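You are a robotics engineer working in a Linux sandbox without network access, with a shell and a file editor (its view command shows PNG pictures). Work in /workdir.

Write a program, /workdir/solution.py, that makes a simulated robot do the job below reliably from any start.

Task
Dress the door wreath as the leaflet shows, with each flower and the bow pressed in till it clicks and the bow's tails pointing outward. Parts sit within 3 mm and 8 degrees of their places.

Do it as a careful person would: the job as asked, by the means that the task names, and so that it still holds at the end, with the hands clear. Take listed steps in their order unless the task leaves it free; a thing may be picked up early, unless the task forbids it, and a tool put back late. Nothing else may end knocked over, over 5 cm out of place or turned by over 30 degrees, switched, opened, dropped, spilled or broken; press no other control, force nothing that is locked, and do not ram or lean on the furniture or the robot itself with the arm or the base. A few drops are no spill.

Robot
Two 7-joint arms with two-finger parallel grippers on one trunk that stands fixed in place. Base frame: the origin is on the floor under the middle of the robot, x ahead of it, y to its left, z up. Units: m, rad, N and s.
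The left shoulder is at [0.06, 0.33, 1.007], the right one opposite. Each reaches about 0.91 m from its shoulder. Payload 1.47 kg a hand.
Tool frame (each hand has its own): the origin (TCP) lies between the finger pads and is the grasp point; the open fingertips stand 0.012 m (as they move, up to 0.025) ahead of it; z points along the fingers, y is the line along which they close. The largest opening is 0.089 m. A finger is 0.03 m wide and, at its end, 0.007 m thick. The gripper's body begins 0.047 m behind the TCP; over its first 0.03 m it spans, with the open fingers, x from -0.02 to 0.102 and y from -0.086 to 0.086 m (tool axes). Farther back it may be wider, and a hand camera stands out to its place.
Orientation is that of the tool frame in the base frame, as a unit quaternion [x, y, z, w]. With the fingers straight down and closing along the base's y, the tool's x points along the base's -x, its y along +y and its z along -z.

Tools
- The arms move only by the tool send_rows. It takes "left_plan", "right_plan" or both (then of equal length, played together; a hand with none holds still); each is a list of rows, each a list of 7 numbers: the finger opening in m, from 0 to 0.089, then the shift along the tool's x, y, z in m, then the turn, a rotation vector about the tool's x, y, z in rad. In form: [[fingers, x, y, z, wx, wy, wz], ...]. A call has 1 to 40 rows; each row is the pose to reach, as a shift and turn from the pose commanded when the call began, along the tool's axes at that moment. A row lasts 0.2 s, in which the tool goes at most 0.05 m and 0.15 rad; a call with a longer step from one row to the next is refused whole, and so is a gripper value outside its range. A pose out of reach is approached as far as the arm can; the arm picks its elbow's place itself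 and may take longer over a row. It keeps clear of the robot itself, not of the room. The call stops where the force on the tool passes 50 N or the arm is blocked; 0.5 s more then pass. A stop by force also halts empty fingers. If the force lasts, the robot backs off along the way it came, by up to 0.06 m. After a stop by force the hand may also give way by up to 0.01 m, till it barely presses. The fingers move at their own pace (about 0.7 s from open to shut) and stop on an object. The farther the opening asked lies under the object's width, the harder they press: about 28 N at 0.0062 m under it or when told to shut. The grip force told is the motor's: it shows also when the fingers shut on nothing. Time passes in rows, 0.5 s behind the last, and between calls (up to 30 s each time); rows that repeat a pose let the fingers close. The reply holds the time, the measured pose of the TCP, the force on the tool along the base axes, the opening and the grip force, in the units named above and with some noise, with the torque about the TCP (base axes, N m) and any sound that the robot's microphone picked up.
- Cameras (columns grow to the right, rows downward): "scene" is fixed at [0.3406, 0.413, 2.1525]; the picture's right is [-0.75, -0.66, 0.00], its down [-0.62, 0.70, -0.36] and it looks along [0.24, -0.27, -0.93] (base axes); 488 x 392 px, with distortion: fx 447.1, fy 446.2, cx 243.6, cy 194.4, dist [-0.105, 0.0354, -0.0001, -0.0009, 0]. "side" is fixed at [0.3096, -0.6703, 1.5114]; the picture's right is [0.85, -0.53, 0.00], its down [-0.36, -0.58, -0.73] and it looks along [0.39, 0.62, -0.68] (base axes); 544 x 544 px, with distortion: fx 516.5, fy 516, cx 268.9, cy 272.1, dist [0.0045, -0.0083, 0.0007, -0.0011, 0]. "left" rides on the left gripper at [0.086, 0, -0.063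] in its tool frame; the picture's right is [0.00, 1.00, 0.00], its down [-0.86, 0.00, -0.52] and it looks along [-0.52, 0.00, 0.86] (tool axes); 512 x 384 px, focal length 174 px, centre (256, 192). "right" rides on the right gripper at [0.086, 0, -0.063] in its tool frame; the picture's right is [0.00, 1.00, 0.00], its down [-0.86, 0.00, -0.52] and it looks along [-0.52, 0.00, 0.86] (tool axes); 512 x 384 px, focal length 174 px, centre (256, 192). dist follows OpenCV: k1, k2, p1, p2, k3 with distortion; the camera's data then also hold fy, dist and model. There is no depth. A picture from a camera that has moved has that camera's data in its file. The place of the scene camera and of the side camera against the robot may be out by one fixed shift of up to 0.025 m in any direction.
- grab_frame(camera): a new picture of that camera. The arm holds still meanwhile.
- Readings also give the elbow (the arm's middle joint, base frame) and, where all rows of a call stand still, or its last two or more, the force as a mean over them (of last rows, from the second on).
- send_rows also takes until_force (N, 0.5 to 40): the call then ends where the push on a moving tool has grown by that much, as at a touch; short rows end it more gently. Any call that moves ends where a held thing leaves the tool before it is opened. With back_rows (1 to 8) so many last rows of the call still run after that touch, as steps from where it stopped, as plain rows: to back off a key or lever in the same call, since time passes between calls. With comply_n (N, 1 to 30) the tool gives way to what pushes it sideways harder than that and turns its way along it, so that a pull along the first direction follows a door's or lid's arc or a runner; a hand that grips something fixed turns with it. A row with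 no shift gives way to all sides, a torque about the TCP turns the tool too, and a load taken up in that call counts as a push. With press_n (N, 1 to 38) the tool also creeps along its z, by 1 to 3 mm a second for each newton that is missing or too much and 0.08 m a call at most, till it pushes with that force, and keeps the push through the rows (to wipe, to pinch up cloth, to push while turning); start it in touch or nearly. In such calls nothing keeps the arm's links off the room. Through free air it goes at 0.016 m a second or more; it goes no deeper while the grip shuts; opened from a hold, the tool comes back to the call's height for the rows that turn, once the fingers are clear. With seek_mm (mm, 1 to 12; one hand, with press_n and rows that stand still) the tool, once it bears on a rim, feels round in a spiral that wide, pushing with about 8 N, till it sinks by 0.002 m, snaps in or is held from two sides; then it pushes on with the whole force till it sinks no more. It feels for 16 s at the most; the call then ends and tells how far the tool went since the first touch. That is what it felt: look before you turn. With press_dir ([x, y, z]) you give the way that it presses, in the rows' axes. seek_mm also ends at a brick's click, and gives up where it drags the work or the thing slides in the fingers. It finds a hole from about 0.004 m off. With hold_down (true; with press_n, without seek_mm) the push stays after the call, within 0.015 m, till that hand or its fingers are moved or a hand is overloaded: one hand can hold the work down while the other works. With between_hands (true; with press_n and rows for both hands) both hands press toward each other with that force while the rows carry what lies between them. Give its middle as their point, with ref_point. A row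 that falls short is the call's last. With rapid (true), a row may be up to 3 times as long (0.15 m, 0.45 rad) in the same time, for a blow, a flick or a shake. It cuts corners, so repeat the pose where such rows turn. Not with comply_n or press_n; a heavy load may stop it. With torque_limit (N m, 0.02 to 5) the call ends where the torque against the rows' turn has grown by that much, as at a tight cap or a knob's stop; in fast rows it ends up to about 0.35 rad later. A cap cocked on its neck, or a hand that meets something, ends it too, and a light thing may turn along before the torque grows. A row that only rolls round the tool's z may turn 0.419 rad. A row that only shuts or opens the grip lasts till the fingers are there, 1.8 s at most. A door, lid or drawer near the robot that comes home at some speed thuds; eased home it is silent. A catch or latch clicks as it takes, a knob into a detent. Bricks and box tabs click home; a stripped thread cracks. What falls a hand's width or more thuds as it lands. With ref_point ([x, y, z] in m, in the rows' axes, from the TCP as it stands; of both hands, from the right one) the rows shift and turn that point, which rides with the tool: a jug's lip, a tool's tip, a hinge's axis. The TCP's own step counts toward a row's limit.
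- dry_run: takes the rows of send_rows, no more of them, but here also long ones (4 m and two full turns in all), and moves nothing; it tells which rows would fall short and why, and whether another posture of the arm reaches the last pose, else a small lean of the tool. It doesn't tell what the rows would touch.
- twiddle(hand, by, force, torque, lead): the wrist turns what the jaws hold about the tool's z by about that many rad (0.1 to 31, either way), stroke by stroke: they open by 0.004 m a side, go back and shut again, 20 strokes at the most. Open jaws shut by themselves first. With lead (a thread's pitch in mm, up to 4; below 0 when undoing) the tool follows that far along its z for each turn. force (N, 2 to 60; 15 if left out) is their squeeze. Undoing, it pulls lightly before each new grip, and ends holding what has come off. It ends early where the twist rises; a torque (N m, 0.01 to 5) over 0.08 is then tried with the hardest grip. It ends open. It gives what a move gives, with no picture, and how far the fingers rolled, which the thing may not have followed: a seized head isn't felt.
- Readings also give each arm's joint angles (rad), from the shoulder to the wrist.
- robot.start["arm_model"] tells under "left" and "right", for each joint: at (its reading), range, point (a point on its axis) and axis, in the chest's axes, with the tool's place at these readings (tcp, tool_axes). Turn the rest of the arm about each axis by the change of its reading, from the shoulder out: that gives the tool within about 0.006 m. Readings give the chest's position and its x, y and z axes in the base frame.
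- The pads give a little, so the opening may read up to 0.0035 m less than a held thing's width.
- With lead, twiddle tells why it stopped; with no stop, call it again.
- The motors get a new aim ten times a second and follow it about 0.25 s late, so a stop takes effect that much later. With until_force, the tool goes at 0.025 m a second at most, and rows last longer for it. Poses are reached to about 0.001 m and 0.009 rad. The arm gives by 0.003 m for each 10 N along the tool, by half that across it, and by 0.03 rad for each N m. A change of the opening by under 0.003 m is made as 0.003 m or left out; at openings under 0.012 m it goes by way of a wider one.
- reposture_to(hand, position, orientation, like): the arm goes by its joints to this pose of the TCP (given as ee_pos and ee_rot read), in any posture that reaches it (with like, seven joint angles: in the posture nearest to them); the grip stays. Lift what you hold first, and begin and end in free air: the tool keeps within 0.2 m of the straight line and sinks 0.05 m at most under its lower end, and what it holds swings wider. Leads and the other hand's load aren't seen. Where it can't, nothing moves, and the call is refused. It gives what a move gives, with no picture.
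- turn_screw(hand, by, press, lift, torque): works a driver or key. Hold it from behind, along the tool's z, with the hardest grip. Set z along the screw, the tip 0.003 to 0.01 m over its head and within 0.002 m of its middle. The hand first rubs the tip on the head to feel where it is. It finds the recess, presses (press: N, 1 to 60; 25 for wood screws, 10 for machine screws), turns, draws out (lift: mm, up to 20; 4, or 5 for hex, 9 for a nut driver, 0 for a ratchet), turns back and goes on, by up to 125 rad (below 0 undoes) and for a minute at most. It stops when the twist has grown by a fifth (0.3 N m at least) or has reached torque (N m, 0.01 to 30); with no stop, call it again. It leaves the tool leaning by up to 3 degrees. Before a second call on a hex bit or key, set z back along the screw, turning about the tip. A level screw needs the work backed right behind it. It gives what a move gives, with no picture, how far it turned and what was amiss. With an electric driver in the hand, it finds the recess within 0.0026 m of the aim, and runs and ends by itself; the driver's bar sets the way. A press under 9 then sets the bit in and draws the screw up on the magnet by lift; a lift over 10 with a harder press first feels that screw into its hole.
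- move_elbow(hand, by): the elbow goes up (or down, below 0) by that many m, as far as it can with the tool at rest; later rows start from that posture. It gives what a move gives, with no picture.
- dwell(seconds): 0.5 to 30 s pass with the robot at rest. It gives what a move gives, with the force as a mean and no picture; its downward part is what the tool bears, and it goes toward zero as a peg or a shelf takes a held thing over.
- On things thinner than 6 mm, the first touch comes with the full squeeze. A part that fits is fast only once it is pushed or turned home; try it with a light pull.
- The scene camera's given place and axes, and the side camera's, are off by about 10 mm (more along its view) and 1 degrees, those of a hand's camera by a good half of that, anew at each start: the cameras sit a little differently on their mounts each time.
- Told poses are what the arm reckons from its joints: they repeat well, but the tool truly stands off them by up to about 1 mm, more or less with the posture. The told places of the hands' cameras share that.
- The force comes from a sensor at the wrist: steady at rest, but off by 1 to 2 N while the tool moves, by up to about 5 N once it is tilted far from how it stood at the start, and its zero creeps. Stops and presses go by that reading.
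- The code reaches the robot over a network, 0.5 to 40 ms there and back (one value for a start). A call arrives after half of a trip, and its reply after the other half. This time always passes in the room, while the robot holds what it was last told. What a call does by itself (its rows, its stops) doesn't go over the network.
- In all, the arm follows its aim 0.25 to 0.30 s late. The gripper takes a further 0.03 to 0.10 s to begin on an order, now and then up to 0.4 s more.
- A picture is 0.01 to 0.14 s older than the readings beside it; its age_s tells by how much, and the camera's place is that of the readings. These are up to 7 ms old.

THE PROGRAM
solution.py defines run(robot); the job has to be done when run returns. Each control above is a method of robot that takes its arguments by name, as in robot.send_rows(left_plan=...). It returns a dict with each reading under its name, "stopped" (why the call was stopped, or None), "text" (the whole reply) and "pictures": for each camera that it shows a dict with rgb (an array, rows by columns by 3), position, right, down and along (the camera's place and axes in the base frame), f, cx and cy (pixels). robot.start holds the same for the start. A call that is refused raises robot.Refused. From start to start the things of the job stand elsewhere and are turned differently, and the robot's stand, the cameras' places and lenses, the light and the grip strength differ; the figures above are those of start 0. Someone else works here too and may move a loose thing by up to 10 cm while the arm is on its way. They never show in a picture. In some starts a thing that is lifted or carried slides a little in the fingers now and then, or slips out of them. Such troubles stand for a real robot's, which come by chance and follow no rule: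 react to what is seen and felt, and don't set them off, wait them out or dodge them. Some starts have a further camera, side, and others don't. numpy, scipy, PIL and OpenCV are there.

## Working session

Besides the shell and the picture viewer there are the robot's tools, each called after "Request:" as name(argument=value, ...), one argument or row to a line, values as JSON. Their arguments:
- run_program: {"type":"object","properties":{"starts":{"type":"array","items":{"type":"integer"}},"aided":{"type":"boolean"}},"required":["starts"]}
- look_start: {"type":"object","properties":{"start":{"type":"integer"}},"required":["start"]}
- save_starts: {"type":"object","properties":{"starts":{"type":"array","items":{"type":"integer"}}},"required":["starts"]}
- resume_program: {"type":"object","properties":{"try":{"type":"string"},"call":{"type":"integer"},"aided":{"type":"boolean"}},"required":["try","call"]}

Start 0 reads:
time_s: 0.0
left_ee_pos: [0.5352, 0.3302, 1.0175]
left_ee_rot: [0.0, 1.0, 0.0, 0.0]
left_contact_force: [0.0, 0.0, 0.0]
left_torque: [0.0, 0.0, 0.0]
left_finger_gap: 0.0889
left_grasp_force: 0.0
left_joint angles: [1.744, -0.667, -1.384, 1.864, -0.658, 1.452, -2.641]
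left_elbow: [0.1412, 0.4919, 1.2429]
right_ee_pos: [0.3697, -0.1306, 1.0852]
right_ee_rot: [0.001, 1.0, 0.0, 0.0]
right_contact_force: [0.0, 0.0, 0.0]
right_torque: [0.0, 0.0, 0.0]
right_finger_gap: 0.0889
right_grasp_force: 0.1
right_joint angles: [1.051, -0.405, -0.379, 2.066, -0.148, 1.456, -2.424]
right_elbow: [0.041, -0.401, 1.2949]
chest position: [-0.0002, -0.0001, 1.0071]
chest axes: [[1.0, -0.0004, 0.0], [0.0004, 1.0, 0.0], [0.0, 0.0, 1.0]]
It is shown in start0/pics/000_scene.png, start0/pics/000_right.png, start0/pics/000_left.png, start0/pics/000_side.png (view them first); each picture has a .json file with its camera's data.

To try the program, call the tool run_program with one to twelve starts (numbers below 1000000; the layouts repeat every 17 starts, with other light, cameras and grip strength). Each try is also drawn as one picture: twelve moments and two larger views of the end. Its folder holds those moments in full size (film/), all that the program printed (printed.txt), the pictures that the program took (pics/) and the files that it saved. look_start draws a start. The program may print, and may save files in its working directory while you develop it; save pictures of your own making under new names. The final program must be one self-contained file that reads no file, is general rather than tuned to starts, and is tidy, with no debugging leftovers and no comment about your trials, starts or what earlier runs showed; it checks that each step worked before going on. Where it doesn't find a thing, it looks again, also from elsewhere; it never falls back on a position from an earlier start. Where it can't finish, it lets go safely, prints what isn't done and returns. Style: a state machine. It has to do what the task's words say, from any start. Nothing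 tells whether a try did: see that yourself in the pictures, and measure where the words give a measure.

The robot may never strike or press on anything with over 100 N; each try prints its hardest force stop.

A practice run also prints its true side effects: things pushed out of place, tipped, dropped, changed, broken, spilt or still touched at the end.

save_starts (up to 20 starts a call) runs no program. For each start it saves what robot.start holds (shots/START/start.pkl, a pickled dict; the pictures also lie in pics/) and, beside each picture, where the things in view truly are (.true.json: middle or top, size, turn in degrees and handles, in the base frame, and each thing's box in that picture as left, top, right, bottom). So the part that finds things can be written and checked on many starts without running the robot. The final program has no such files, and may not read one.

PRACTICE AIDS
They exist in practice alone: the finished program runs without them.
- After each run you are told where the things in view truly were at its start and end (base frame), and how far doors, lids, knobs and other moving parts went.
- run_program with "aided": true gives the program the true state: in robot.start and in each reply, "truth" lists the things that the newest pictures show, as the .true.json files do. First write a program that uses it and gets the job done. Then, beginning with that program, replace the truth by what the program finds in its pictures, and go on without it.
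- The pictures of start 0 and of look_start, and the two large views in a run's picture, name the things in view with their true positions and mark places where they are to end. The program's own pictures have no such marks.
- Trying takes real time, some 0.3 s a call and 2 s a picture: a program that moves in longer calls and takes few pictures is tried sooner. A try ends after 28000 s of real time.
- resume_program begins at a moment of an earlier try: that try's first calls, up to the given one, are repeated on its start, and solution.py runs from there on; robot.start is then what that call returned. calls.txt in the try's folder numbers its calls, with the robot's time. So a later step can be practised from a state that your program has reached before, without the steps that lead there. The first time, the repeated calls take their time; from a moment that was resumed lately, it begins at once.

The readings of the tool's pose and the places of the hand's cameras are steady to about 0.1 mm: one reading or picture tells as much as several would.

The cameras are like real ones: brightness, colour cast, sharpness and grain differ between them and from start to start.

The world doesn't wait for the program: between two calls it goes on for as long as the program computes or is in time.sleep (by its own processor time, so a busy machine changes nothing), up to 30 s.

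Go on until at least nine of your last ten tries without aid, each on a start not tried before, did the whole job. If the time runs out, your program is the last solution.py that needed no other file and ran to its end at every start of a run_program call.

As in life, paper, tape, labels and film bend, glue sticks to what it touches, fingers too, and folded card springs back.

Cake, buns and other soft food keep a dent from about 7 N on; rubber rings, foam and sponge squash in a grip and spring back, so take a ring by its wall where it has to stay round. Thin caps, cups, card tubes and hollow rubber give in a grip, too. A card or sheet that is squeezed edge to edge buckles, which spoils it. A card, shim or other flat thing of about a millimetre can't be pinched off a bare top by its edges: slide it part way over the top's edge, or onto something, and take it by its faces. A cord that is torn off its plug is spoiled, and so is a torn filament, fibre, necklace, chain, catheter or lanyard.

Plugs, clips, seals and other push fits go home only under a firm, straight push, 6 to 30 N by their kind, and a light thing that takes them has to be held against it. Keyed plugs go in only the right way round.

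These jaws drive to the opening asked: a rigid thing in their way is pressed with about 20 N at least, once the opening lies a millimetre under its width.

```bash
cd /workdir && ls -laR . | head -100 && cat start0/pics/*.json; nproc; python3 -V; pip list 2>/dev/null | head -100
```

```text
.:
total 16
drwxr-xr-x  4 agent agent 4096 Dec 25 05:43 .
drwxr-xr-x 22 root  root  4096 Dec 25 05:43 ..
drwxr-xr-x  2 agent agent 4096 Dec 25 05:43 pics
drwxr-xr-x  3 agent agent 4096 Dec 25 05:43 start0

./pics:
total 8
drwxr-xr-x 2 agent agent 4096 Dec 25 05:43 .
drwxr-xr-x 4 agent agent 4096 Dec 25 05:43 ..

./start0:
total 12
drwxr-xr-x 3 agent agent 4096 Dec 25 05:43 .
drwxr-xr-x 4 agent agent 4096 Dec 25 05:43 ..
drwxr-xr-x 2 agent agent 4096 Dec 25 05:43 pics

./start0/pics:
total 1344
drwxr-xr-x 2 agent agent   4096 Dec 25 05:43 .
drwxr-xr-x 3 agent agent   4096 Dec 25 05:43 ..
-rw-r--r-- 1 agent agent    194 Jan  1  1970 000_left.json
-rw-r--r-- 1 agent agent 305814 Jan  1  1970 000_left.png
-rw-r--r-- 1 agent agent    196 Jan  1  1970 000_right.json
-rw-r--r-- 1 agent agent 314792 Jan  1  1970 000_right.png
-rw-r--r-- 1 agent agent    277 Jan  1  1970 000_scene.json
-rw-r--r-- 1 agent agent 295241 Jan  1  1970 000_scene.png
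-rw-r--r-- 1 agent agent    277 Jan  1  1970 000_side.json
-rw-r--r-- 1 agent agent 427420 Jan  1  1970 000_side.png
{"position": [0.4483, 0.3303, 1.0811], "right": [-0.0021, 1.0, 0.002], "down": [0.8562, 0.0008, 0.5167], "along": [0.5167, 0.0028, -0.8562], "f": 173.9, "cx": 256.0, "cy": 192.0, "age_s": 0.033}{"position": [0.2829, -0.1299, 1.1483], "right": [0.0005, 1.0, 0.0018], "down": [0.8564, -0.0014, 0.5164], "along": [0.5164, 0.0013, -0.8564], "f": 173.9, "cx": 256.0, "cy": 192.0, "age_s": 0.034}{"position": [0.3406, 0.413, 2.1525], "right": [-0.7488, -0.6628, 0.0], "down": [-0.6172, 0.6972, -0.3647], "along": [0.2417, -0.2731, -0.9311], "f": 447.1, "cx": 243.6, "cy": 194.4, "fy": 446.2, "dist": [-0.105, 0.0354, -0.0001, -0.0009, 0], "model": "radial", "age_s": 0.032}{"position": [0.3096, -0.6703, 1.5114], "right": [0.8452, -0.5345, 0.0], "down": [-0.3645, -0.5764, -0.7313], "along": [0.3909, 0.6181, -0.682], "f": 516.5, "cx": 268.9, "cy": 272.1, "fy": 516.0, "dist": [0.0045, -0.0083, 0.0007, -0.0011, 0], "model": "radial", "age_s": 0.016}2
Python 3.13.15
```

View /workdir/start0/pics/000_scene.png

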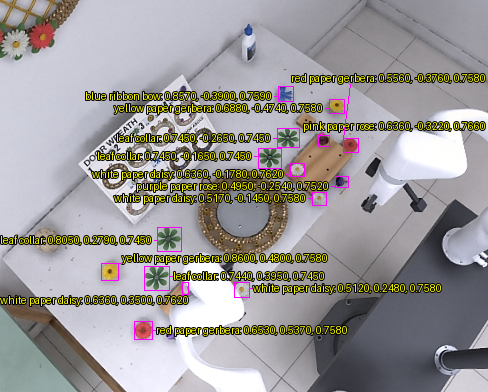

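View /workdir/start0/pics/000_right.png

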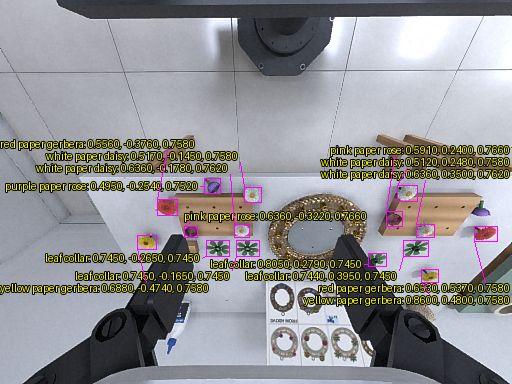

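View /workdir/start0/pics/000_left.png

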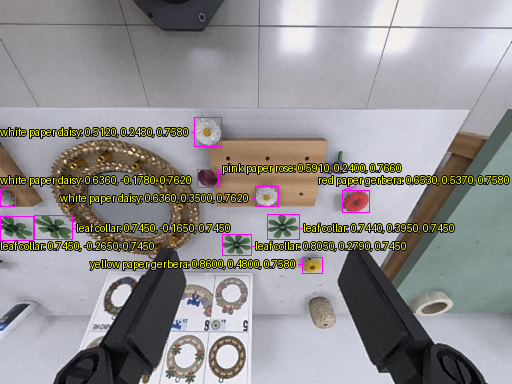

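View /workdir/start0/pics/000_side.png

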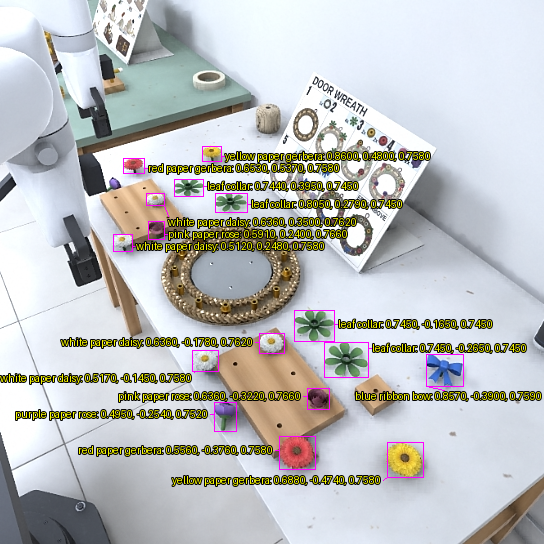

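Request:
save_starts(
  starts=[0,1,2,3,4,5,6,7,8,9,10,11,12,13,14,15,16],
)

```text
shots/0: start.pkl, pics/000_scene.true.json, pics/000_right.true.json, pics/000_left.true.json, pics/000_side.true.json
shots/1: start.pkl, pics/000_scene.true.json, pics/000_right.true.json, pics/000_left.true.json, pics/000_side.true.json
shots/2: start.pkl, pics/000_scene.true.json, pics/000_right.true.json, pics/000_left.true.json, pics/000_side.true.json
shots/3: start.pkl, pics/000_scene.true.json, pics/000_right.true.json, pics/000_left.true.json, pics/000_side.true.json
shots/4: start.pkl, pics/000_scene.true.json, pics/000_right.true.json, pics/000_left.true.json, pics/000_side.true.json
shots/5: start.pkl, pics/000_scene.true.json, pics/000_right.true.json, pics/000_left.true.json, pics/000_side.true.json
shots/6: start.pkl, pics/000_scene.true.json, pics/000_right.true.json, pics/000_left.true.json, pics/000_side.true.json
shots/7: start.pkl, pics/000_scene.true.json, pics/000_right.true.json, pics/000_left.true.json, pics/000_side.true.json
shots/8: start.pkl, pics/000_scene.true.json, pics/000_right.true.json, pics/000_left.true.json, pics/000_side.true.json
shots/9: start.pkl, pics/000_scene.true.json, pics/000_right.true.json, pics/000_left.true.json, pics/000_side.true.json
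shots/10: start.pkl, pics/000_scene.true.json, pics/000_right.true.json, pics/000_left.true.json, pics/000_side.true.json
shots/11: start.pkl, pics/000_scene.true.json, pics/000_right.true.json, pics/000_left.true.json, pics/000_side.true.json
shots/12: start.pkl, pics/000_scene.true.json, pics/000_right.true.json, pics/000_left.true.json, pics/000_side.true.json
shots/13: start.pkl, pics/000_scene.true.json, pics/000_right.true.json, pics/000_left.true.json, pics/000_side.true.json
shots/14: start.pkl, pics/000_scene.true.json, pics/000_right.true.json, pics/000_left.true.json, pics/000_side.true.json
shots/15: start.pkl, pics/000_scene.true.json, pics/000_right.true.json, pics/000_left.true.json, pics/000_side.true.json
shots/16: start.pkl, pics/000_scene.true.json, pics/000_right.true.json, pics/000_left.true.json, pics/000_side.true.json
```

Request:
look_start(
  start=1,
)

```text
time_s: 0.0
left_ee_pos: [0.4679, 0.4212, 1.0611]
left_ee_rot: [0.0, 1.0, 0.0, 0.0]
left_contact_force: [0.0, 0.0, 0.0]
left_torque: [0.0, 0.0, 0.0]
left_finger_gap: 0.0889
left_grasp_force: 0.1
left_joint angles: [-1.351, -0.398, 0.941, 1.979, 0.321, 1.414, 2.639]
left_elbow: [0.0829, 0.2381, 1.2891]
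right_ee_pos: [0.3904, -0.0248, 1.0764]
right_ee_rot: [-0.001, 1.0, 0.001, 0.0]
right_contact_force: [0.0, 0.0, 0.0]
right_torque: [0.0, 0.0, 0.0]
right_finger_gap: 0.0889
right_grasp_force: 0.1
right_joint angles: [0.52, -0.103, 0.211, 1.84, 0.023, 1.401, -2.416]
right_elbow: [0.073, -0.3099, 1.304]
chest position: [-0.0, 0.0, 1.007]
chest axes: [[1.0, 0.0, 0.0], [0.0, 1.0, 0.0], [0.0, 0.0, 1.0]]
pictures: runs/002_start1/pics/000_scene.png, runs/002_start1/pics/000_right.png, runs/002_start1/pics/000_left.png, runs/002_start1/pics/000_side.png
```

```bash
cd /workdir && mkdir -p v && python3 -c "
import cv2
im=cv2.imread('shots/0/pics/000_side.png')
cv2.imwrite('v/a.png',cv2.resize(im[60:280,260:450],None,fx=5,fy=5,interpolation=cv2.INTER_CUBIC))
cv2.imwrite('v/b.png',cv2.resize(im[130:500,90:480],None,fx=3,fy=3,interpolation=cv2.INTER_CUBIC))
"
```

```text
(no output)
```

View /workdir/v/a.png

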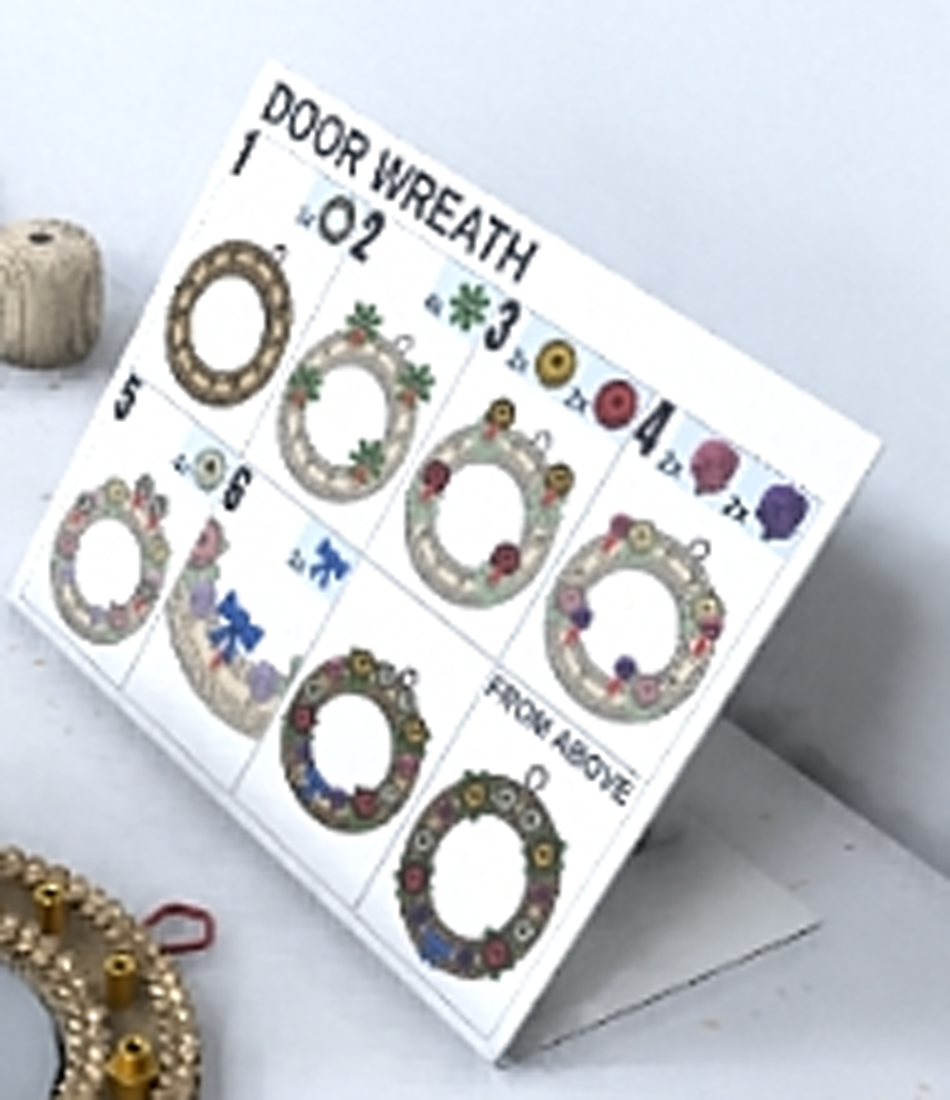

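View /workdir/v/b.png

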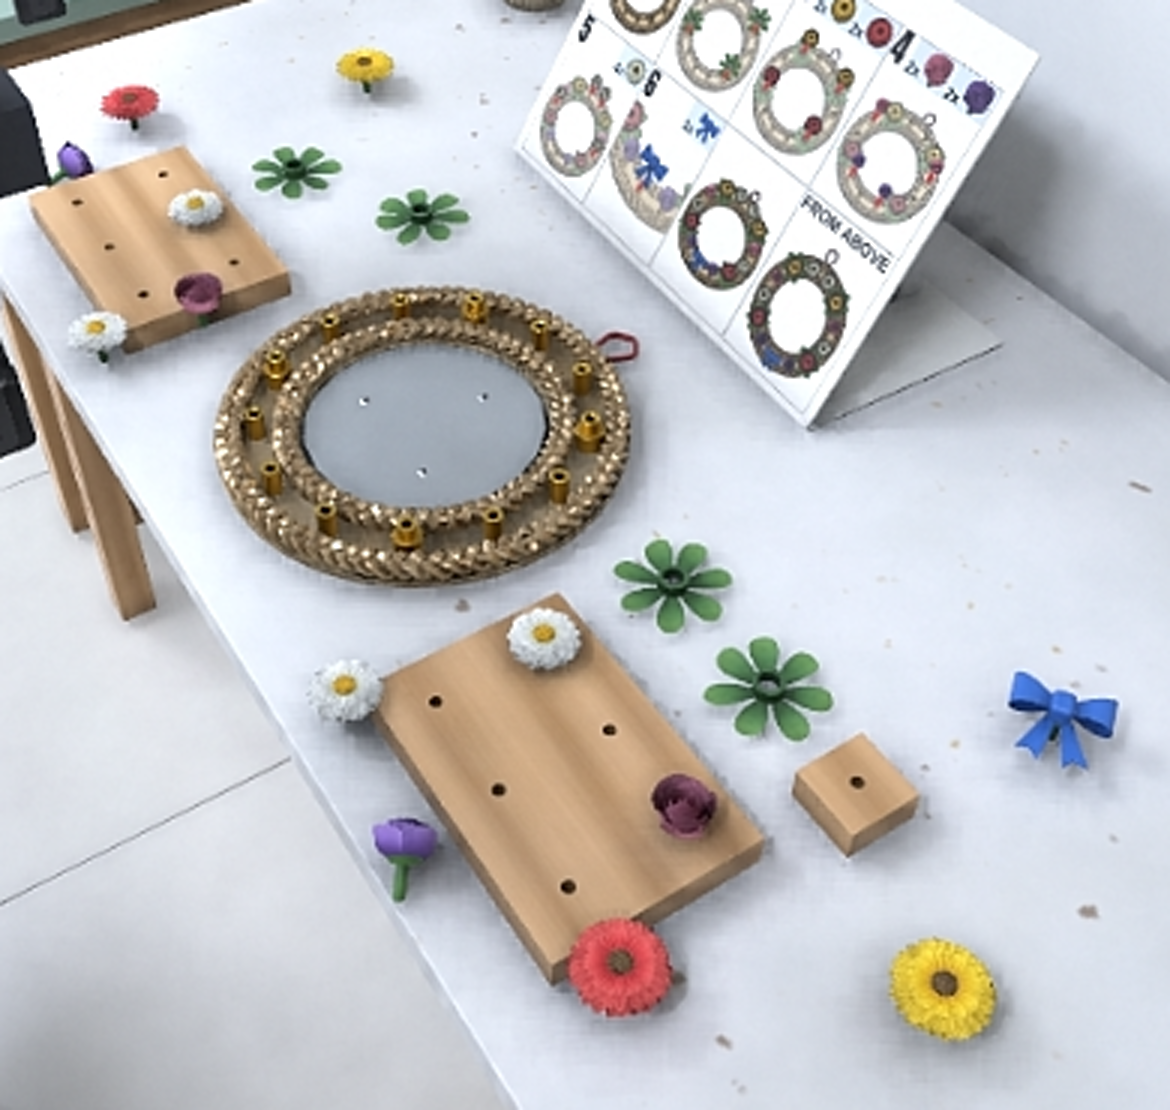

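```bash
cd /workdir && cat > summ.py <<'E'
import json,glob,sys
for s in range(17):
    th={}
    for f in glob.glob(f'shots/{s}/pics/*.true.json'):
        j=json.load(open(f))
        for t in j['things']:
            th[(t['name'],tuple(t.get('centre',t.get('top',[0]))))]=t
        ex=[k for k in j if k not in('time_s','things')]
        if ex: print(ex)
    print('---',s,len(th))
    for k in sorted(th):
        t=th[k]; print('  ',t['name'],t.get('centre'),'yaw',t.get('yaw'),'tilt',t.get('tilt'),t.get('foot_top_z'),{a:b for a,b in t.items() if a not in('name','centre','yaw','tilt','foot_top_z','box','size')} or '')
E
python3 summ.py
```

```text
--- 0 16
   blue ribbon bow [0.857, -0.39, 0.759] yaw -55.0 tilt 0 [0.74, 0.778] 
   leaf collar [0.744, 0.395, 0.745] yaw -174.0 tilt 0 [0.74, 0.75] 
   leaf collar [0.745, -0.265, 0.745] yaw 4.0 tilt 0 [0.74, 0.75] 
   leaf collar [0.745, -0.165, 0.745] yaw -26.0 tilt 0 [0.74, 0.75] 
   leaf collar [0.805, 0.279, 0.745] yaw 67.0 tilt 0 [0.74, 0.75] 
   pink paper rose [0.591, 0.24, 0.766] yaw 72.0 tilt 4 [0.742, 0.79] 
   pink paper rose [0.636, -0.322, 0.766] yaw -90.0 tilt 0 [0.744, 0.788] 
   purple paper rose [0.495, -0.254, 0.752] yaw -128.0 tilt 63 [0.726, 0.778] 
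   red paper gerbera [0.556, -0.376, 0.758] yaw -77.0 tilt 0 [0.74, 0.776] 
   red paper gerbera [0.653, 0.537, 0.758] yaw 166.0 tilt 0 [0.74, 0.776] 
   white paper daisy [0.512, 0.248, 0.758] yaw 43.0 tilt 0 [0.74, 0.776] 
   white paper daisy [0.517, -0.145, 0.758] yaw 72.0 tilt 0 [0.74, 0.776] 
   white paper daisy [0.636, -0.178, 0.762] yaw -90.0 tilt 0 [0.744, 0.78] 
   white paper daisy [0.636, 0.35, 0.762] yaw -90.0 tilt 0 [0.744, 0.78] 
   yellow paper gerbera [0.688, -0.474, 0.758] yaw -115.0 tilt 0 [0.74, 0.776] 
   yellow paper gerbera [0.86, 0.48, 0.758] yaw 69.0 tilt 0 [0.74, 0.776] 
--- 1 16
   blue ribbon bow [0.621, -0.383, 0.759] yaw 25.0 tilt 0 [0.74, 0.778] 
   leaf collar [0.729, -0.169, 0.745] yaw -3.0 tilt 0 [0.74, 0.75] 
   leaf collar [0.745, -0.065, 0.745] yaw -25.0 tilt 0 [0.74, 0.75] 
   leaf collar [0.745, 0.469, 0.745] yaw -179.0 tilt 0 [0.74, 0.75] 
   leaf collar [0.778, 0.373, 0.745] yaw -3.0 tilt 0 [0.74, 0.75] 
   pink paper rose [0.576, 0.326, 0.752] yaw 5.0 tilt 63 [0.726, 0.778] 
   pink paper rose [0.857, -0.099, 0.752] yaw -63.0 tilt 63 [0.726, 0.778] 
   purple paper rose [0.541, -0.341, 0.752] yaw 38.0 tilt 63 [0.726, 0.778] 
   red paper gerbera [0.621, -0.14, 0.762] yaw -91.0 tilt 0 [0.744, 0.78] 
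   red paper gerbera [0.668, 0.639, 0.758] yaw 76.0 tilt 0 [0.74, 0.776] 
   white paper daisy [0.545, -0.067, 0.762] yaw -91.0 tilt 0 [0.744, 0.78] 
   white paper daisy [0.621, -0.068, 0.762] yaw -91.0 tilt 0 [0.744, 0.78] 
   white paper daisy [0.631, 0.327, 0.753] yaw 104.0 tilt 53 [0.721, 0.784] 
   white paper daisy [0.835, 0.475, 0.758] yaw -58.0 tilt 0 [0.74, 0.776] 
   yellow paper gerbera [0.544, -0.211, 0.762] yaw -91.0 tilt 0 [0.744, 0.78] 
   yellow paper gerbera [0.636, 0.522, 0.762] yaw -90.0 tilt 0 [0.744, 0.78] 
--- 2 16
   blue ribbon bow [0.82, -0.552, 0.759] yaw 68.0 tilt 0 [0.74, 0.778] 
   leaf collar [0.736, -0.373, 0.745] yaw 7.0 tilt 0 [0.74, 0.75] 
   leaf collar [0.738, -0.265, 0.745] yaw -21.0 tilt 0 [0.74, 0.75] 
   leaf collar [0.784, 0.291, 0.745] yaw -16.0 tilt 0 [0.74, 0.75] 
   leaf collar [0.829, 0.166, 0.745] yaw -166.0 tilt 0 [0.74, 0.75] 
   pink paper rose [0.641, 0.435, 0.752] yaw -5.0 tilt 63 [0.726, 0.778] 
   pink paper rose [0.864, -0.267, 0.752] yaw 20.0 tilt 63 [0.726, 0.778] 
   purple paper rose [0.616, -0.563, 0.752] yaw 143.0 tilt 63 [0.726, 0.778] 
   red paper gerbera [0.507, 0.286, 0.758] yaw -104.0 tilt 0 [0.74, 0.776] 
   red paper gerbera [0.636, -0.35, 0.762] yaw -90.0 tilt 0 [0.744, 0.78] 
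   white paper daisy [0.518, -0.234, 0.758] yaw 94.0 tilt 0 [0.74, 0.776] 
   white paper daisy [0.548, -0.53, 0.758] yaw -26.0 tilt 0 [0.74, 0.776] 
   white paper daisy [0.636, 0.25, 0.762] yaw -90.0 tilt 0 [0.744, 0.78] 
   white paper daisy [0.658, 0.14, 0.762] yaw -31.0 tilt 3 [0.742, 0.781] 
   yellow paper gerbera [0.56, -0.422, 0.762] yaw -90.0 tilt 0 [0.744, 0.78] 
   yellow paper gerbera [0.661, 0.367, 0.758] yaw 14.0 tilt 0 [0.74, 0.776] 
--- 3 16
   blue ribbon bow [0.604, -0.447, 0.759] yaw -44.0 tilt 0 [0.74, 0.778] 
   leaf collar [0.754, 0.376, 0.745] yaw -174.0 tilt 0 [0.74, 0.75] 
   leaf collar [0.761, -0.181, 0.745] yaw 116.0 tilt 0 [0.74, 0.75] 
   leaf collar [0.761, 0.262, 0.745] yaw 67.0 tilt 0 [0.74, 0.75] 
   leaf collar [0.852, -0.369, 0.745] yaw 165.0 tilt 0 [0.74, 0.75] 
   pink paper rose [0.602, 0.522, 0.752] yaw -3.0 tilt 63 [0.726, 0.778] 
   pink paper rose [0.835, -0.286, 0.752] yaw -138.0 tilt 63 [0.726, 0.778] 
   purple paper rose [0.53, -0.413, 0.752] yaw -11.0 tilt 63 [0.726, 0.778] 
   red paper gerbera [0.56, 0.422, 0.762] yaw -90.0 tilt 0 [0.744, 0.78] 
   red paper gerbera [0.642, -0.22, 0.762] yaw -89.0 tilt 0 [0.744, 0.78] 
   white paper daisy [0.507, 0.273, 0.758] yaw 2.0 tilt 0 [0.74, 0.776] 
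   white paper daisy [0.529, -0.194, 0.762] yaw -108.0 tilt 3 [0.742, 0.781] 
   white paper daisy [0.751, 0.525, 0.758] yaw 95.0 tilt 0 [0.74, 0.776] 
   white paper daisy [0.815, -0.479, 0.758] yaw 79.0 tilt 0 [0.74, 0.776] 
   yellow paper gerbera [0.566, -0.293, 0.762] yaw -89.0 tilt 0 [0.744, 0.78] 
   yellow paper gerbera [0.636, 0.422, 0.762] yaw -90.0 tilt 0 [0.744, 0.78] 
--- 4 16
   blue ribbon bow [0.857, -0.492, 0.759] yaw -119.0 tilt 0 [0.74, 0.778] 
   leaf collar [0.73, -0.371, 0.745] yaw -2.0 tilt 0 [0.74, 0.75] 
   leaf collar [0.745, -0.265, 0.745] yaw -26.0 tilt 0 [0.74, 0.75] 
   leaf collar [0.829, 0.203, 0.745] yaw 164.0 tilt 0 [0.74, 0.75] 
   leaf collar [0.866, 0.327, 0.745] yaw -91.0 tilt 0 [0.74, 0.75] 
   pink paper rose [0.701, -0.534, 0.752] yaw -96.0 tilt 63 [0.726, 0.778] 
   pink paper rose [0.709, 0.193, 0.752] yaw 73.0 tilt 63 [0.726, 0.778] 
   purple paper rose [0.881, -0.326, 0.752] yaw 79.0 tilt 63 [0.726, 0.778] 
   red paper gerbera [0.515, -0.252, 0.758] yaw 43.0 tilt 0 [0.74, 0.776] 
   red paper gerbera [0.673, 0.309, 0.762] yaw 2.0 tilt 3 [0.742, 0.781] 
   white paper daisy [0.5, 0.157, 0.758] yaw -40.0 tilt 0 [0.74, 0.776] 
   white paper daisy [0.509, -0.378, 0.758] yaw 168.0 tilt 0 [0.74, 0.776] 
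   white paper daisy [0.528, 0.417, 0.758] yaw -5.0 tilt 0 [0.74, 0.776] 
   white paper daisy [0.636, -0.278, 0.762] yaw -90.0 tilt 0 [0.744, 0.78] 
   yellow paper gerbera [0.549, -0.469, 0.758] yaw -144.0 tilt 0 [0.74, 0.776] 
   yellow paper gerbera [0.613, 0.414, 0.758] yaw 45.0 tilt 0 [0.74, 0.776] 
--- 5 16
   blue ribbon bow [0.848, -0.34, 0.763] yaw -94.0 tilt 0 [0.744, 0.782] 
   leaf collar [0.731, -0.403, 0.745] yaw -171.0 tilt 0 [0.74, 0.75] 
   leaf collar [0.739, -0.286, 0.745] yaw -7.0 tilt 0 [0.74, 0.75] 
   leaf collar [0.843, 0.272, 0.745] yaw 160.0 tilt 0 [0.74, 0.75] 
   leaf collar [0.875, 0.158, 0.745] yaw -170.0 tilt 0 [0.74, 0.75] 
   pink paper rose [0.636, -0.422, 0.766] yaw -90.0 tilt 0 [0.744, 0.788] 
   pink paper rose [0.786, 0.425, 0.752] yaw 8.0 tilt 63 [0.726, 0.778] 
   purple paper rose [0.536, -0.493, 0.752] yaw -21.0 tilt 63 [0.726, 0.778] 
   red paper gerbera [0.56, 0.322, 0.762] yaw -90.0 tilt 0 [0.744, 0.78] 
   red paper gerbera [0.7, -0.502, 0.758] yaw 40.0 tilt 0 [0.74, 0.776] 
   white paper daisy [0.511, -0.268, 0.758] yaw 56.0 tilt 0 [0.74, 0.776] 
   white paper daisy [0.513, 0.184, 0.758] yaw 170.0 tilt 0 [0.74, 0.776] 
   white paper daisy [0.573, 0.42, 0.758] yaw -159.0 tilt 0 [0.74, 0.776] 
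   white paper daisy [0.636, -0.278, 0.762] yaw -90.0 tilt 0 [0.744, 0.78] 
   yellow paper gerbera [0.515, -0.408, 0.758] yaw 178.0 tilt 0 [0.74, 0.776] 
   yellow paper gerbera [0.683, 0.238, 0.758] yaw 126.0 tilt 0 [0.74, 0.776] 
--- 6 16
   blue ribbon bow [0.755, -0.476, 0.759] yaw -23.0 tilt 0 [0.74, 0.778] 
   leaf collar [0.726, 0.413, 0.745] yaw -98.0 tilt 0 [0.74, 0.75] 
   leaf collar [0.778, 0.273, 0.745] yaw -140.0 tilt 0 [0.74, 0.75] 
   leaf collar [0.82, -0.17, 0.745] yaw 58.0 tilt 0 [0.74, 0.75] 
   leaf collar [0.884, -0.383, 0.745] yaw -7.0 tilt 0 [0.74, 0.75] 
   pink paper rose [0.522, 0.508, 0.752] yaw 153.0 tilt 63 [0.726, 0.778] 
   pink paper rose [0.764, -0.276, 0.752] yaw -32.0 tilt 63 [0.726, 0.778] 
   purple paper rose [0.558, -0.403, 0.752] yaw -61.0 tilt 64 [0.723, 0.781] 
   red paper gerbera [0.56, 0.422, 0.762] yaw -90.0 tilt 0 [0.744, 0.78] 
   red paper gerbera [0.635, -0.241, 0.762] yaw -89.0 tilt 0 [0.744, 0.78] 
   white paper daisy [0.507, -0.173, 0.758] yaw -66.0 tilt 0 [0.74, 0.776] 
   white paper daisy [0.56, 0.278, 0.762] yaw -90.0 tilt 0 [0.744, 0.78] 
   white paper daisy [0.627, -0.429, 0.758] yaw 5.0 tilt 0 [0.74, 0.776] 
   white paper daisy [0.633, 0.52, 0.758] yaw -44.0 tilt 0 [0.74, 0.776] 
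   yellow paper gerbera [0.522, -0.289, 0.761] yaw 144.0 tilt 8 [0.739, 0.784] 
   yellow paper gerbera [0.636, 0.422, 0.762] yaw -90.0 tilt 0 [0.744, 0.78] 
--- 7 16
   blue ribbon bow [0.937, -0.237, 0.759] yaw 89.0 tilt 0 [0.74, 0.778] 
   leaf collar [0.737, 0.412, 0.745] yaw 151.0 tilt 0 [0.74, 0.75] 
   leaf collar [0.745, -0.165, 0.745] yaw -26.0 tilt 0 [0.74, 0.75] 
   leaf collar [0.754, -0.275, 0.745] yaw 2.0 tilt 0 [0.74, 0.75] 
   leaf collar [0.792, 0.275, 0.745] yaw 29.0 tilt 0 [0.74, 0.75] 
   pink paper rose [0.487, 0.357, 0.75] yaw -173.0 tilt 56 [0.719, 0.78] 
   pink paper rose [0.617, -0.392, 0.752] yaw -170.0 tilt 64 [0.723, 0.781] 
   purple paper rose [0.568, -0.245, 0.766] yaw -88.0 tilt 0 [0.744, 0.788] 
   red paper gerbera [0.554, 0.518, 0.758] yaw 24.0 tilt 0 [0.74, 0.776] 
   red paper gerbera [0.705, -0.464, 0.758] yaw -170.0 tilt 0 [0.74, 0.776] 
   white paper daisy [0.517, -0.182, 0.753] yaw 106.0 tilt 53 [0.719, 0.786] 
   white paper daisy [0.56, 0.278, 0.762] yaw -90.0 tilt 0 [0.744, 0.78] 
   white paper daisy [0.636, 0.35, 0.762] yaw -90.0 tilt 0 [0.744, 0.78] 
   white paper daisy [0.641, -0.171, 0.762] yaw -88.0 tilt 0 [0.744, 0.78] 
   yellow paper gerbera [0.57, -0.317, 0.762] yaw -88.0 tilt 0 [0.744, 0.78] 
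   yellow paper gerbera [0.637, 0.469, 0.758] yaw 106.0 tilt 0 [0.74, 0.776] 
--- 8 16
   blue ribbon bow [0.747, -0.548, 0.759] yaw 85.0 tilt 0 [0.74, 0.778] 
   leaf collar [0.729, -0.289, 0.745] yaw -11.0 tilt 0 [0.74, 0.75] 
   leaf collar [0.733, 0.185, 0.745] yaw -168.0 tilt 0 [0.74, 0.75] 
   leaf collar [0.86, -0.461, 0.745] yaw 134.0 tilt 0 [0.74, 0.75] 
   leaf collar [0.873, 0.304, 0.745] yaw 131.0 tilt 0 [0.74, 0.75] 
   pink paper rose [0.555, 0.23, 0.766] yaw -87.0 tilt 0 [0.744, 0.788] 
   pink paper rose [0.847, -0.288, 0.752] yaw -163.0 tilt 63 [0.726, 0.778] 
   purple paper rose [0.636, -0.223, 0.752] yaw 63.0 tilt 64 [0.723, 0.781] 
   red paper gerbera [0.497, 0.319, 0.758] yaw 148.0 tilt 0 [0.74, 0.776] 
   red paper gerbera [0.631, -0.527, 0.758] yaw -113.0 tilt 0 [0.74, 0.776] 
   white paper daisy [0.56, -0.278, 0.762] yaw -90.0 tilt 0 [0.744, 0.78] 
   white paper daisy [0.702, 0.297, 0.758] yaw 87.0 tilt 0 [0.74, 0.776] 
   white paper daisy [0.715, -0.376, 0.758] yaw -17.0 tilt 0 [0.74, 0.776] 
   white paper daisy [0.731, 0.395, 0.758] yaw -74.0 tilt 0 [0.74, 0.776] 
   yellow paper gerbera [0.509, -0.44, 0.754] yaw 57.0 tilt 47 [0.717, 0.791] 
   yellow paper gerbera [0.601, 0.408, 0.758] yaw 79.0 tilt 0 [0.74, 0.776] 
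--- 9 16
   blue ribbon bow [0.633, -0.495, 0.759] yaw 83.0 tilt 0 [0.74, 0.778] 
   leaf collar [0.74, 0.375, 0.745] yaw -171.0 tilt 0 [0.74, 0.75] 
   leaf collar [0.745, -0.215, 0.745] yaw -26.0 tilt 0 [0.74, 0.75] 
   leaf collar [0.811, 0.244, 0.745] yaw -3.0 tilt 0 [0.74, 0.75] 
   leaf collar [0.864, -0.25, 0.745] yaw 15.0 tilt 0 [0.74, 0.75] 
   pink paper rose [0.508, 0.215, 0.752] yaw -93.0 tilt 63 [0.726, 0.778] 
   pink paper rose [0.821, -0.525, 0.752] yaw -47.0 tilt 63 [0.726, 0.778] 
   purple paper rose [0.542, -0.457, 0.752] yaw 160.0 tilt 64 [0.723, 0.781] 
   red paper gerbera [0.56, 0.372, 0.762] yaw -90.0 tilt 0 [0.744, 0.78] 
   red paper gerbera [0.636, -0.3, 0.762] yaw -90.0 tilt 0 [0.744, 0.78] 
   white paper daisy [0.523, -0.201, 0.762] yaw -117.0 tilt 4 [0.742, 0.781] 
   white paper daisy [0.567, 0.501, 0.758] yaw -45.0 tilt 0 [0.74, 0.776] 
   white paper daisy [0.636, -0.228, 0.762] yaw -90.0 tilt 0 [0.744, 0.78] 
   white paper daisy [0.849, 0.407, 0.758] yaw -70.0 tilt 0 [0.74, 0.776] 
   yellow paper gerbera [0.56, -0.372, 0.762] yaw -90.0 tilt 0 [0.744, 0.78] 
   yellow paper gerbera [0.74, 0.462, 0.758] yaw 96.0 tilt 0 [0.74, 0.776] 
--- 10 16
   blue ribbon bow [0.723, -0.355, 0.763] yaw -90.0 tilt 0 [0.744, 0.782] 
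   leaf collar [0.745, -0.265, 0.745] yaw 4.0 tilt 0 [0.74, 0.75] 
   leaf collar [0.745, -0.165, 0.745] yaw -26.0 tilt 0 [0.74, 0.75] 
   leaf collar [0.786, 0.266, 0.745] yaw -68.0 tilt 0 [0.74, 0.75] 
   leaf collar [0.839, 0.379, 0.745] yaw -6.0 tilt 0 [0.74, 0.75] 
   pink paper rose [0.598, -0.417, 0.752] yaw 175.0 tilt 63 [0.726, 0.778] 
   pink paper rose [0.742, 0.495, 0.752] yaw 16.0 tilt 63 [0.726, 0.778] 
   purple paper rose [0.909, -0.354, 0.752] yaw 73.0 tilt 63 [0.726, 0.778] 
   red paper gerbera [0.628, -0.242, 0.762] yaw -88.0 tilt 0 [0.744, 0.78] 
   red paper gerbera [0.652, 0.531, 0.758] yaw -84.0 tilt 0 [0.74, 0.776] 
   white paper daisy [0.509, 0.253, 0.758] yaw -39.0 tilt 0 [0.74, 0.776] 
   white paper daisy [0.516, 0.487, 0.758] yaw -101.0 tilt 0 [0.74, 0.776] 
   white paper daisy [0.549, -0.172, 0.762] yaw -88.0 tilt 0 [0.744, 0.78] 
   white paper daisy [0.725, -0.472, 0.758] yaw 15.0 tilt 0 [0.74, 0.776] 
   yellow paper gerbera [0.516, -0.268, 0.762] yaw -54.0 tilt 3 [0.742, 0.781] 
   yellow paper gerbera [0.636, 0.422, 0.762] yaw -90.0 tilt 0 [0.744, 0.78] 
--- 11 16
   blue ribbon bow [0.559, -0.421, 0.759] yaw 24.0 tilt 0 [0.74, 0.778] 
   leaf collar [0.736, 0.39, 0.745] yaw 91.0 tilt 0 [0.74, 0.75] 
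   leaf collar [0.747, 0.276, 0.745] yaw -85.0 tilt 0 [0.74, 0.75] 
   leaf collar [0.825, -0.174, 0.745] yaw -3.0 tilt 0 [0.74, 0.75] 
   leaf collar [0.852, -0.359, 0.745] yaw -43.0 tilt 0 [0.74, 0.75] 
   pink paper rose [0.759, 0.519, 0.752] yaw 75.0 tilt 63 [0.726, 0.778] 
   pink paper rose [0.848, -0.267, 0.752] yaw 1.0 tilt 63 [0.726, 0.778] 
   purple paper rose [0.564, -0.236, 0.766] yaw -87.0 tilt 0 [0.744, 0.788] 
   red paper gerbera [0.505, 0.458, 0.758] yaw 119.0 tilt 0 [0.74, 0.776] 
   red paper gerbera [0.651, -0.43, 0.758] yaw 72.0 tilt 0 [0.74, 0.776] 
   white paper daisy [0.485, 0.32, 0.758] yaw -31.0 tilt 0 [0.74, 0.776] 
   white paper daisy [0.511, -0.177, 0.758] yaw 35.0 tilt 0 [0.74, 0.776] 
   white paper daisy [0.636, -0.16, 0.762] yaw -87.0 tilt 0 [0.744, 0.78] 
   white paper daisy [0.636, 0.35, 0.762] yaw -90.0 tilt 0 [0.744, 0.78] 
   yellow paper gerbera [0.521, -0.307, 0.758] yaw 36.0 tilt 0 [0.74, 0.776] 
   yellow paper gerbera [0.625, 0.502, 0.758] yaw -105.0 tilt 0 [0.74, 0.776] 
--- 12 16
   blue ribbon bow [0.819, -0.447, 0.759] yaw 160.0 tilt 0 [0.74, 0.778] 
   leaf collar [0.745, -0.215, 0.745] yaw -26.0 tilt 0 [0.74, 0.75] 
   leaf collar [0.758, -0.323, 0.745] yaw 15.0 tilt 0 [0.74, 0.75] 
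   leaf collar [0.834, 0.369, 0.745] yaw 58.0 tilt 0 [0.74, 0.75] 
   leaf collar [0.874, 0.229, 0.745] yaw -176.0 tilt 0 [0.74, 0.75] 
   pink paper rose [0.607, 0.188, 0.766] yaw -106.0 tilt 6 [0.741, 0.79] 
   pink paper rose [0.655, -0.538, 0.752] yaw -149.0 tilt 63 [0.726, 0.778] 
   purple paper rose [0.635, -0.45, 0.752] yaw 160.0 tilt 63 [0.726, 0.778] 
   red paper gerbera [0.548, 0.37, 0.762] yaw -89.0 tilt 0 [0.744, 0.78] 
   red paper gerbera [0.567, -0.51, 0.758] yaw 14.0 tilt 0 [0.74, 0.776] 
   white paper daisy [0.505, 0.292, 0.758] yaw 84.0 tilt 0 [0.74, 0.776] 
   white paper daisy [0.51, -0.235, 0.753] yaw 92.0 tilt 53 [0.725, 0.78] 
   white paper daisy [0.636, -0.228, 0.762] yaw -90.0 tilt 0 [0.744, 0.78] 
   white paper daisy [0.794, 0.471, 0.758] yaw -150.0 tilt 0 [0.74, 0.776] 
   yellow paper gerbera [0.56, -0.372, 0.762] yaw -90.0 tilt 0 [0.744, 0.78] 
   yellow paper gerbera [0.706, 0.346, 0.758] yaw 8.0 tilt 0 [0.74, 0.776] 
--- 13 16
   blue ribbon bow [0.755, -0.555, 0.759] yaw -94.0 tilt 0 [0.74, 0.778] 
   leaf collar [0.729, -0.373, 0.745] yaw 2.0 tilt 0 [0.74, 0.75] 
   leaf collar [0.745, -0.265, 0.745] yaw -26.0 tilt 0 [0.74, 0.75] 
   leaf collar [0.75, 0.163, 0.745] yaw -173.0 tilt 0 [0.74, 0.75] 
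   leaf collar [0.882, 0.251, 0.745] yaw 34.0 tilt 0 [0.74, 0.75] 
   pink paper rose [0.639, -0.418, 0.766] yaw -87.0 tilt 0 [0.744, 0.788] 
   pink paper rose [0.703, 0.295, 0.752] yaw 85.0 tilt 63 [0.726, 0.778] 
   purple paper rose [0.49, -0.055, 0.752] yaw 104.0 tilt 63 [0.726, 0.778] 
   red paper gerbera [0.52, -0.287, 0.762] yaw -164.0 tilt 4 [0.742, 0.782] 
   red paper gerbera [0.757, 0.434, 0.758] yaw 39.0 tilt 0 [0.74, 0.776] 
   white paper daisy [0.493, 0.179, 0.758] yaw -47.0 tilt 0 [0.74, 0.776] 
   white paper daisy [0.523, -0.358, 0.762] yaw -7.0 tilt 4 [0.742, 0.781] 
   white paper daisy [0.636, 0.25, 0.762] yaw -90.0 tilt 0 [0.744, 0.78] 
   white paper daisy [0.643, -0.549, 0.758] yaw 69.0 tilt 0 [0.74, 0.776] 
   yellow paper gerbera [0.563, -0.422, 0.762] yaw -87.0 tilt 0 [0.744, 0.78] 
   yellow paper gerbera [0.644, 0.426, 0.758] yaw 79.0 tilt 0 [0.74, 0.776] 
--- 14 16
   blue ribbon bow [0.682, -0.556, 0.759] yaw 11.0 tilt 0 [0.74, 0.778] 
   leaf collar [0.744, 0.359, 0.745] yaw 25.0 tilt 0 [0.74, 0.75] 
   leaf collar [0.745, 0.173, 0.745] yaw -176.0 tilt 0 [0.74, 0.75] 
   leaf collar [0.776, -0.272, 0.745] yaw -27.0 tilt 0 [0.74, 0.75] 
   leaf collar [0.914, -0.298, 0.745] yaw 45.0 tilt 0 [0.74, 0.75] 
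   pink paper rose [0.695, 0.467, 0.752] yaw -105.0 tilt 63 [0.726, 0.778] 
   pink paper rose [0.813, -0.596, 0.752] yaw -24.0 tilt 63 [0.726, 0.778] 
   purple paper rose [0.521, -0.517, 0.752] yaw 178.0 tilt 64 [0.723, 0.781] 
   red paper gerbera [0.513, 0.274, 0.758] yaw -13.0 tilt 0 [0.74, 0.776] 
   red paper gerbera [0.623, -0.341, 0.762] yaw -97.0 tilt 0 [0.744, 0.78] 
   white paper daisy [0.556, -0.26, 0.762] yaw -97.0 tilt 0 [0.744, 0.78] 
   white paper daisy [0.692, 0.25, 0.753] yaw -57.0 tilt 53 [0.718, 0.788] 
   white paper daisy [0.727, -0.363, 0.758] yaw 8.0 tilt 0 [0.74, 0.776] 
   white paper daisy [0.849, 0.241, 0.758] yaw -167.0 tilt 0 [0.74, 0.776] 
   yellow paper gerbera [0.54, -0.403, 0.762] yaw -97.0 tilt 0 [0.744, 0.78] 
   yellow paper gerbera [0.55, 0.396, 0.758] yaw -75.0 tilt 0 [0.74, 0.776] 
--- 15 16
   blue ribbon bow [0.737, -0.517, 0.759] yaw -169.0 tilt 0 [0.74, 0.778] 
   leaf collar [0.739, -0.318, 0.745] yaw 4.0 tilt 0 [0.74, 0.75] 
   leaf collar [0.741, 0.259, 0.745] yaw -86.0 tilt 0 [0.74, 0.75] 
   leaf collar [0.745, -0.215, 0.745] yaw -26.0 tilt 0 [0.74, 0.75] 
   leaf collar [0.865, 0.27, 0.745] yaw -37.0 tilt 0 [0.74, 0.75] 
   pink paper rose [0.49, 0.266, 0.752] yaw -160.0 tilt 64 [0.723, 0.781] 
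   pink paper rose [0.836, -0.417, 0.752] yaw -172.0 tilt 63 [0.726, 0.778] 
   purple paper rose [0.507, -0.274, 0.752] yaw 73.0 tilt 63 [0.726, 0.778] 
   red paper gerbera [0.636, -0.3, 0.762] yaw -90.0 tilt 0 [0.744, 0.78] 
   red paper gerbera [0.646, 0.454, 0.758] yaw 105.0 tilt 0 [0.74, 0.776] 
   white paper daisy [0.507, 0.192, 0.753] yaw -78.0 tilt 53 [0.725, 0.78] 
   white paper daisy [0.56, -0.228, 0.762] yaw -90.0 tilt 0 [0.744, 0.78] 
   white paper daisy [0.577, -0.489, 0.758] yaw 131.0 tilt 0 [0.74, 0.776] 
   white paper daisy [0.748, 0.419, 0.758] yaw -47.0 tilt 0 [0.74, 0.776] 
   yellow paper gerbera [0.56, -0.372, 0.762] yaw -90.0 tilt 0 [0.744, 0.78] 
   yellow paper gerbera [0.636, 0.372, 0.762] yaw -90.0 tilt 0 [0.744, 0.78] 
--- 16 16
   blue ribbon bow [0.609, -0.436, 0.759] yaw -152.0 tilt 0 [0.74, 0.778] 
   leaf collar [0.741, -0.272, 0.745] yaw 9.0 tilt 0 [0.74, 0.75] 
   leaf collar [0.745, -0.165, 0.745] yaw -26.0 tilt 0 [0.74, 0.75] 
   leaf collar [0.818, 0.284, 0.745] yaw 103.0 tilt 0 [0.74, 0.75] 
   leaf collar [0.891, 0.399, 0.745] yaw -107.0 tilt 0 [0.74, 0.75] 
   pink paper rose [0.529, 0.501, 0.752] yaw -171.0 tilt 63 [0.726, 0.778] 
   pink paper rose [0.848, -0.212, 0.752] yaw -92.0 tilt 63 [0.726, 0.778] 
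   purple paper rose [0.529, -0.426, 0.752] yaw -104.0 tilt 63 [0.726, 0.778] 
   red paper gerbera [0.533, 0.371, 0.758] yaw -61.0 tilt 0 [0.74, 0.776] 
   red paper gerbera [0.643, -0.355, 0.758] yaw 127.0 tilt 0 [0.74, 0.776] 
   white paper daisy [0.509, -0.215, 0.758] yaw 74.0 tilt 0 [0.74, 0.776] 
   white paper daisy [0.58, 0.273, 0.762] yaw -88.0 tilt 0 [0.744, 0.78] 
   white paper daisy [0.627, 0.513, 0.758] yaw 85.0 tilt 0 [0.74, 0.776] 
   white paper daisy [0.761, -0.474, 0.758] yaw 47.0 tilt 0 [0.74, 0.776] 
   yellow paper gerbera [0.564, -0.309, 0.762] yaw -89.0 tilt 0 [0.744, 0.78] 
   yellow paper gerbera [0.652, 0.419, 0.762] yaw -88.0 tilt 0 [0.744, 0.78] 
```

```bash
cd /workdir && python3 -c "
import cv2,numpy as np
for g,ss in enumerate([range(1,7),range(7,13),range(13,17)]):
    ims=[]
    for s in ss:
        im=cv2.imread(f'shots/{s}/pics/000_side.png'); print(s,im.shape, cv2.imread(f'shots/{s}/pics/000_scene.png').shape, cv2.imread(f'shots/{s}/pics/000_left.png').shape)
        c=np.zeros((640,640,3),np.uint8); sc=640/max(im.shape[:2]); im=cv2.resize(im,None,fx=sc,fy=sc,interpolation=cv2.INTER_CUBIC); c[:im.shape[0],:im.shape[1]]=im[:640,:640]
        cv2.putText(c,str(s),(10,30),0,1,(0,0,255),2); ims.append(c)
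    while len(ims)<6: ims.append(np.zeros((640,640,3),np.uint8))
    cv2.imwrite(f'v/m{g}.png',np.vstack([np.hstack(ims[:3]),np.hstack(ims[3:])]))
"
```

```text
1 (544, 544, 3) (392, 488, 3) (384, 512, 3)
2 (544, 544, 3) (392, 488, 3) (384, 512, 3)
3 (544, 544, 3) (392, 488, 3) (384, 512, 3)
4 (544, 544, 3) (392, 488, 3) (384, 512, 3)
5 (544, 544, 3) (392, 488, 3) (384, 512, 3)
6 (544, 544, 3) (392, 488, 3) (384, 512, 3)
7 (544, 544, 3) (392, 488, 3) (384, 512, 3)
8 (544, 544, 3) (392, 488, 3) (384, 512, 3)
9 (544, 544, 3) (392, 488, 3) (384, 512, 3)
10 (544, 544, 3) (392, 488, 3) (384, 512, 3)
11 (544, 544, 3) (392, 488, 3) (384, 512, 3)
12 (544, 544, 3) (392, 488, 3) (384, 512, 3)
13 (544, 544, 3) (392, 488, 3) (384, 512, 3)
14 (544, 544, 3) (392, 488, 3) (384, 512, 3)
15 (544, 544, 3) (392, 488, 3) (384, 512, 3)
16 (544, 544, 3) (392, 488, 3) (384, 512, 3)
```

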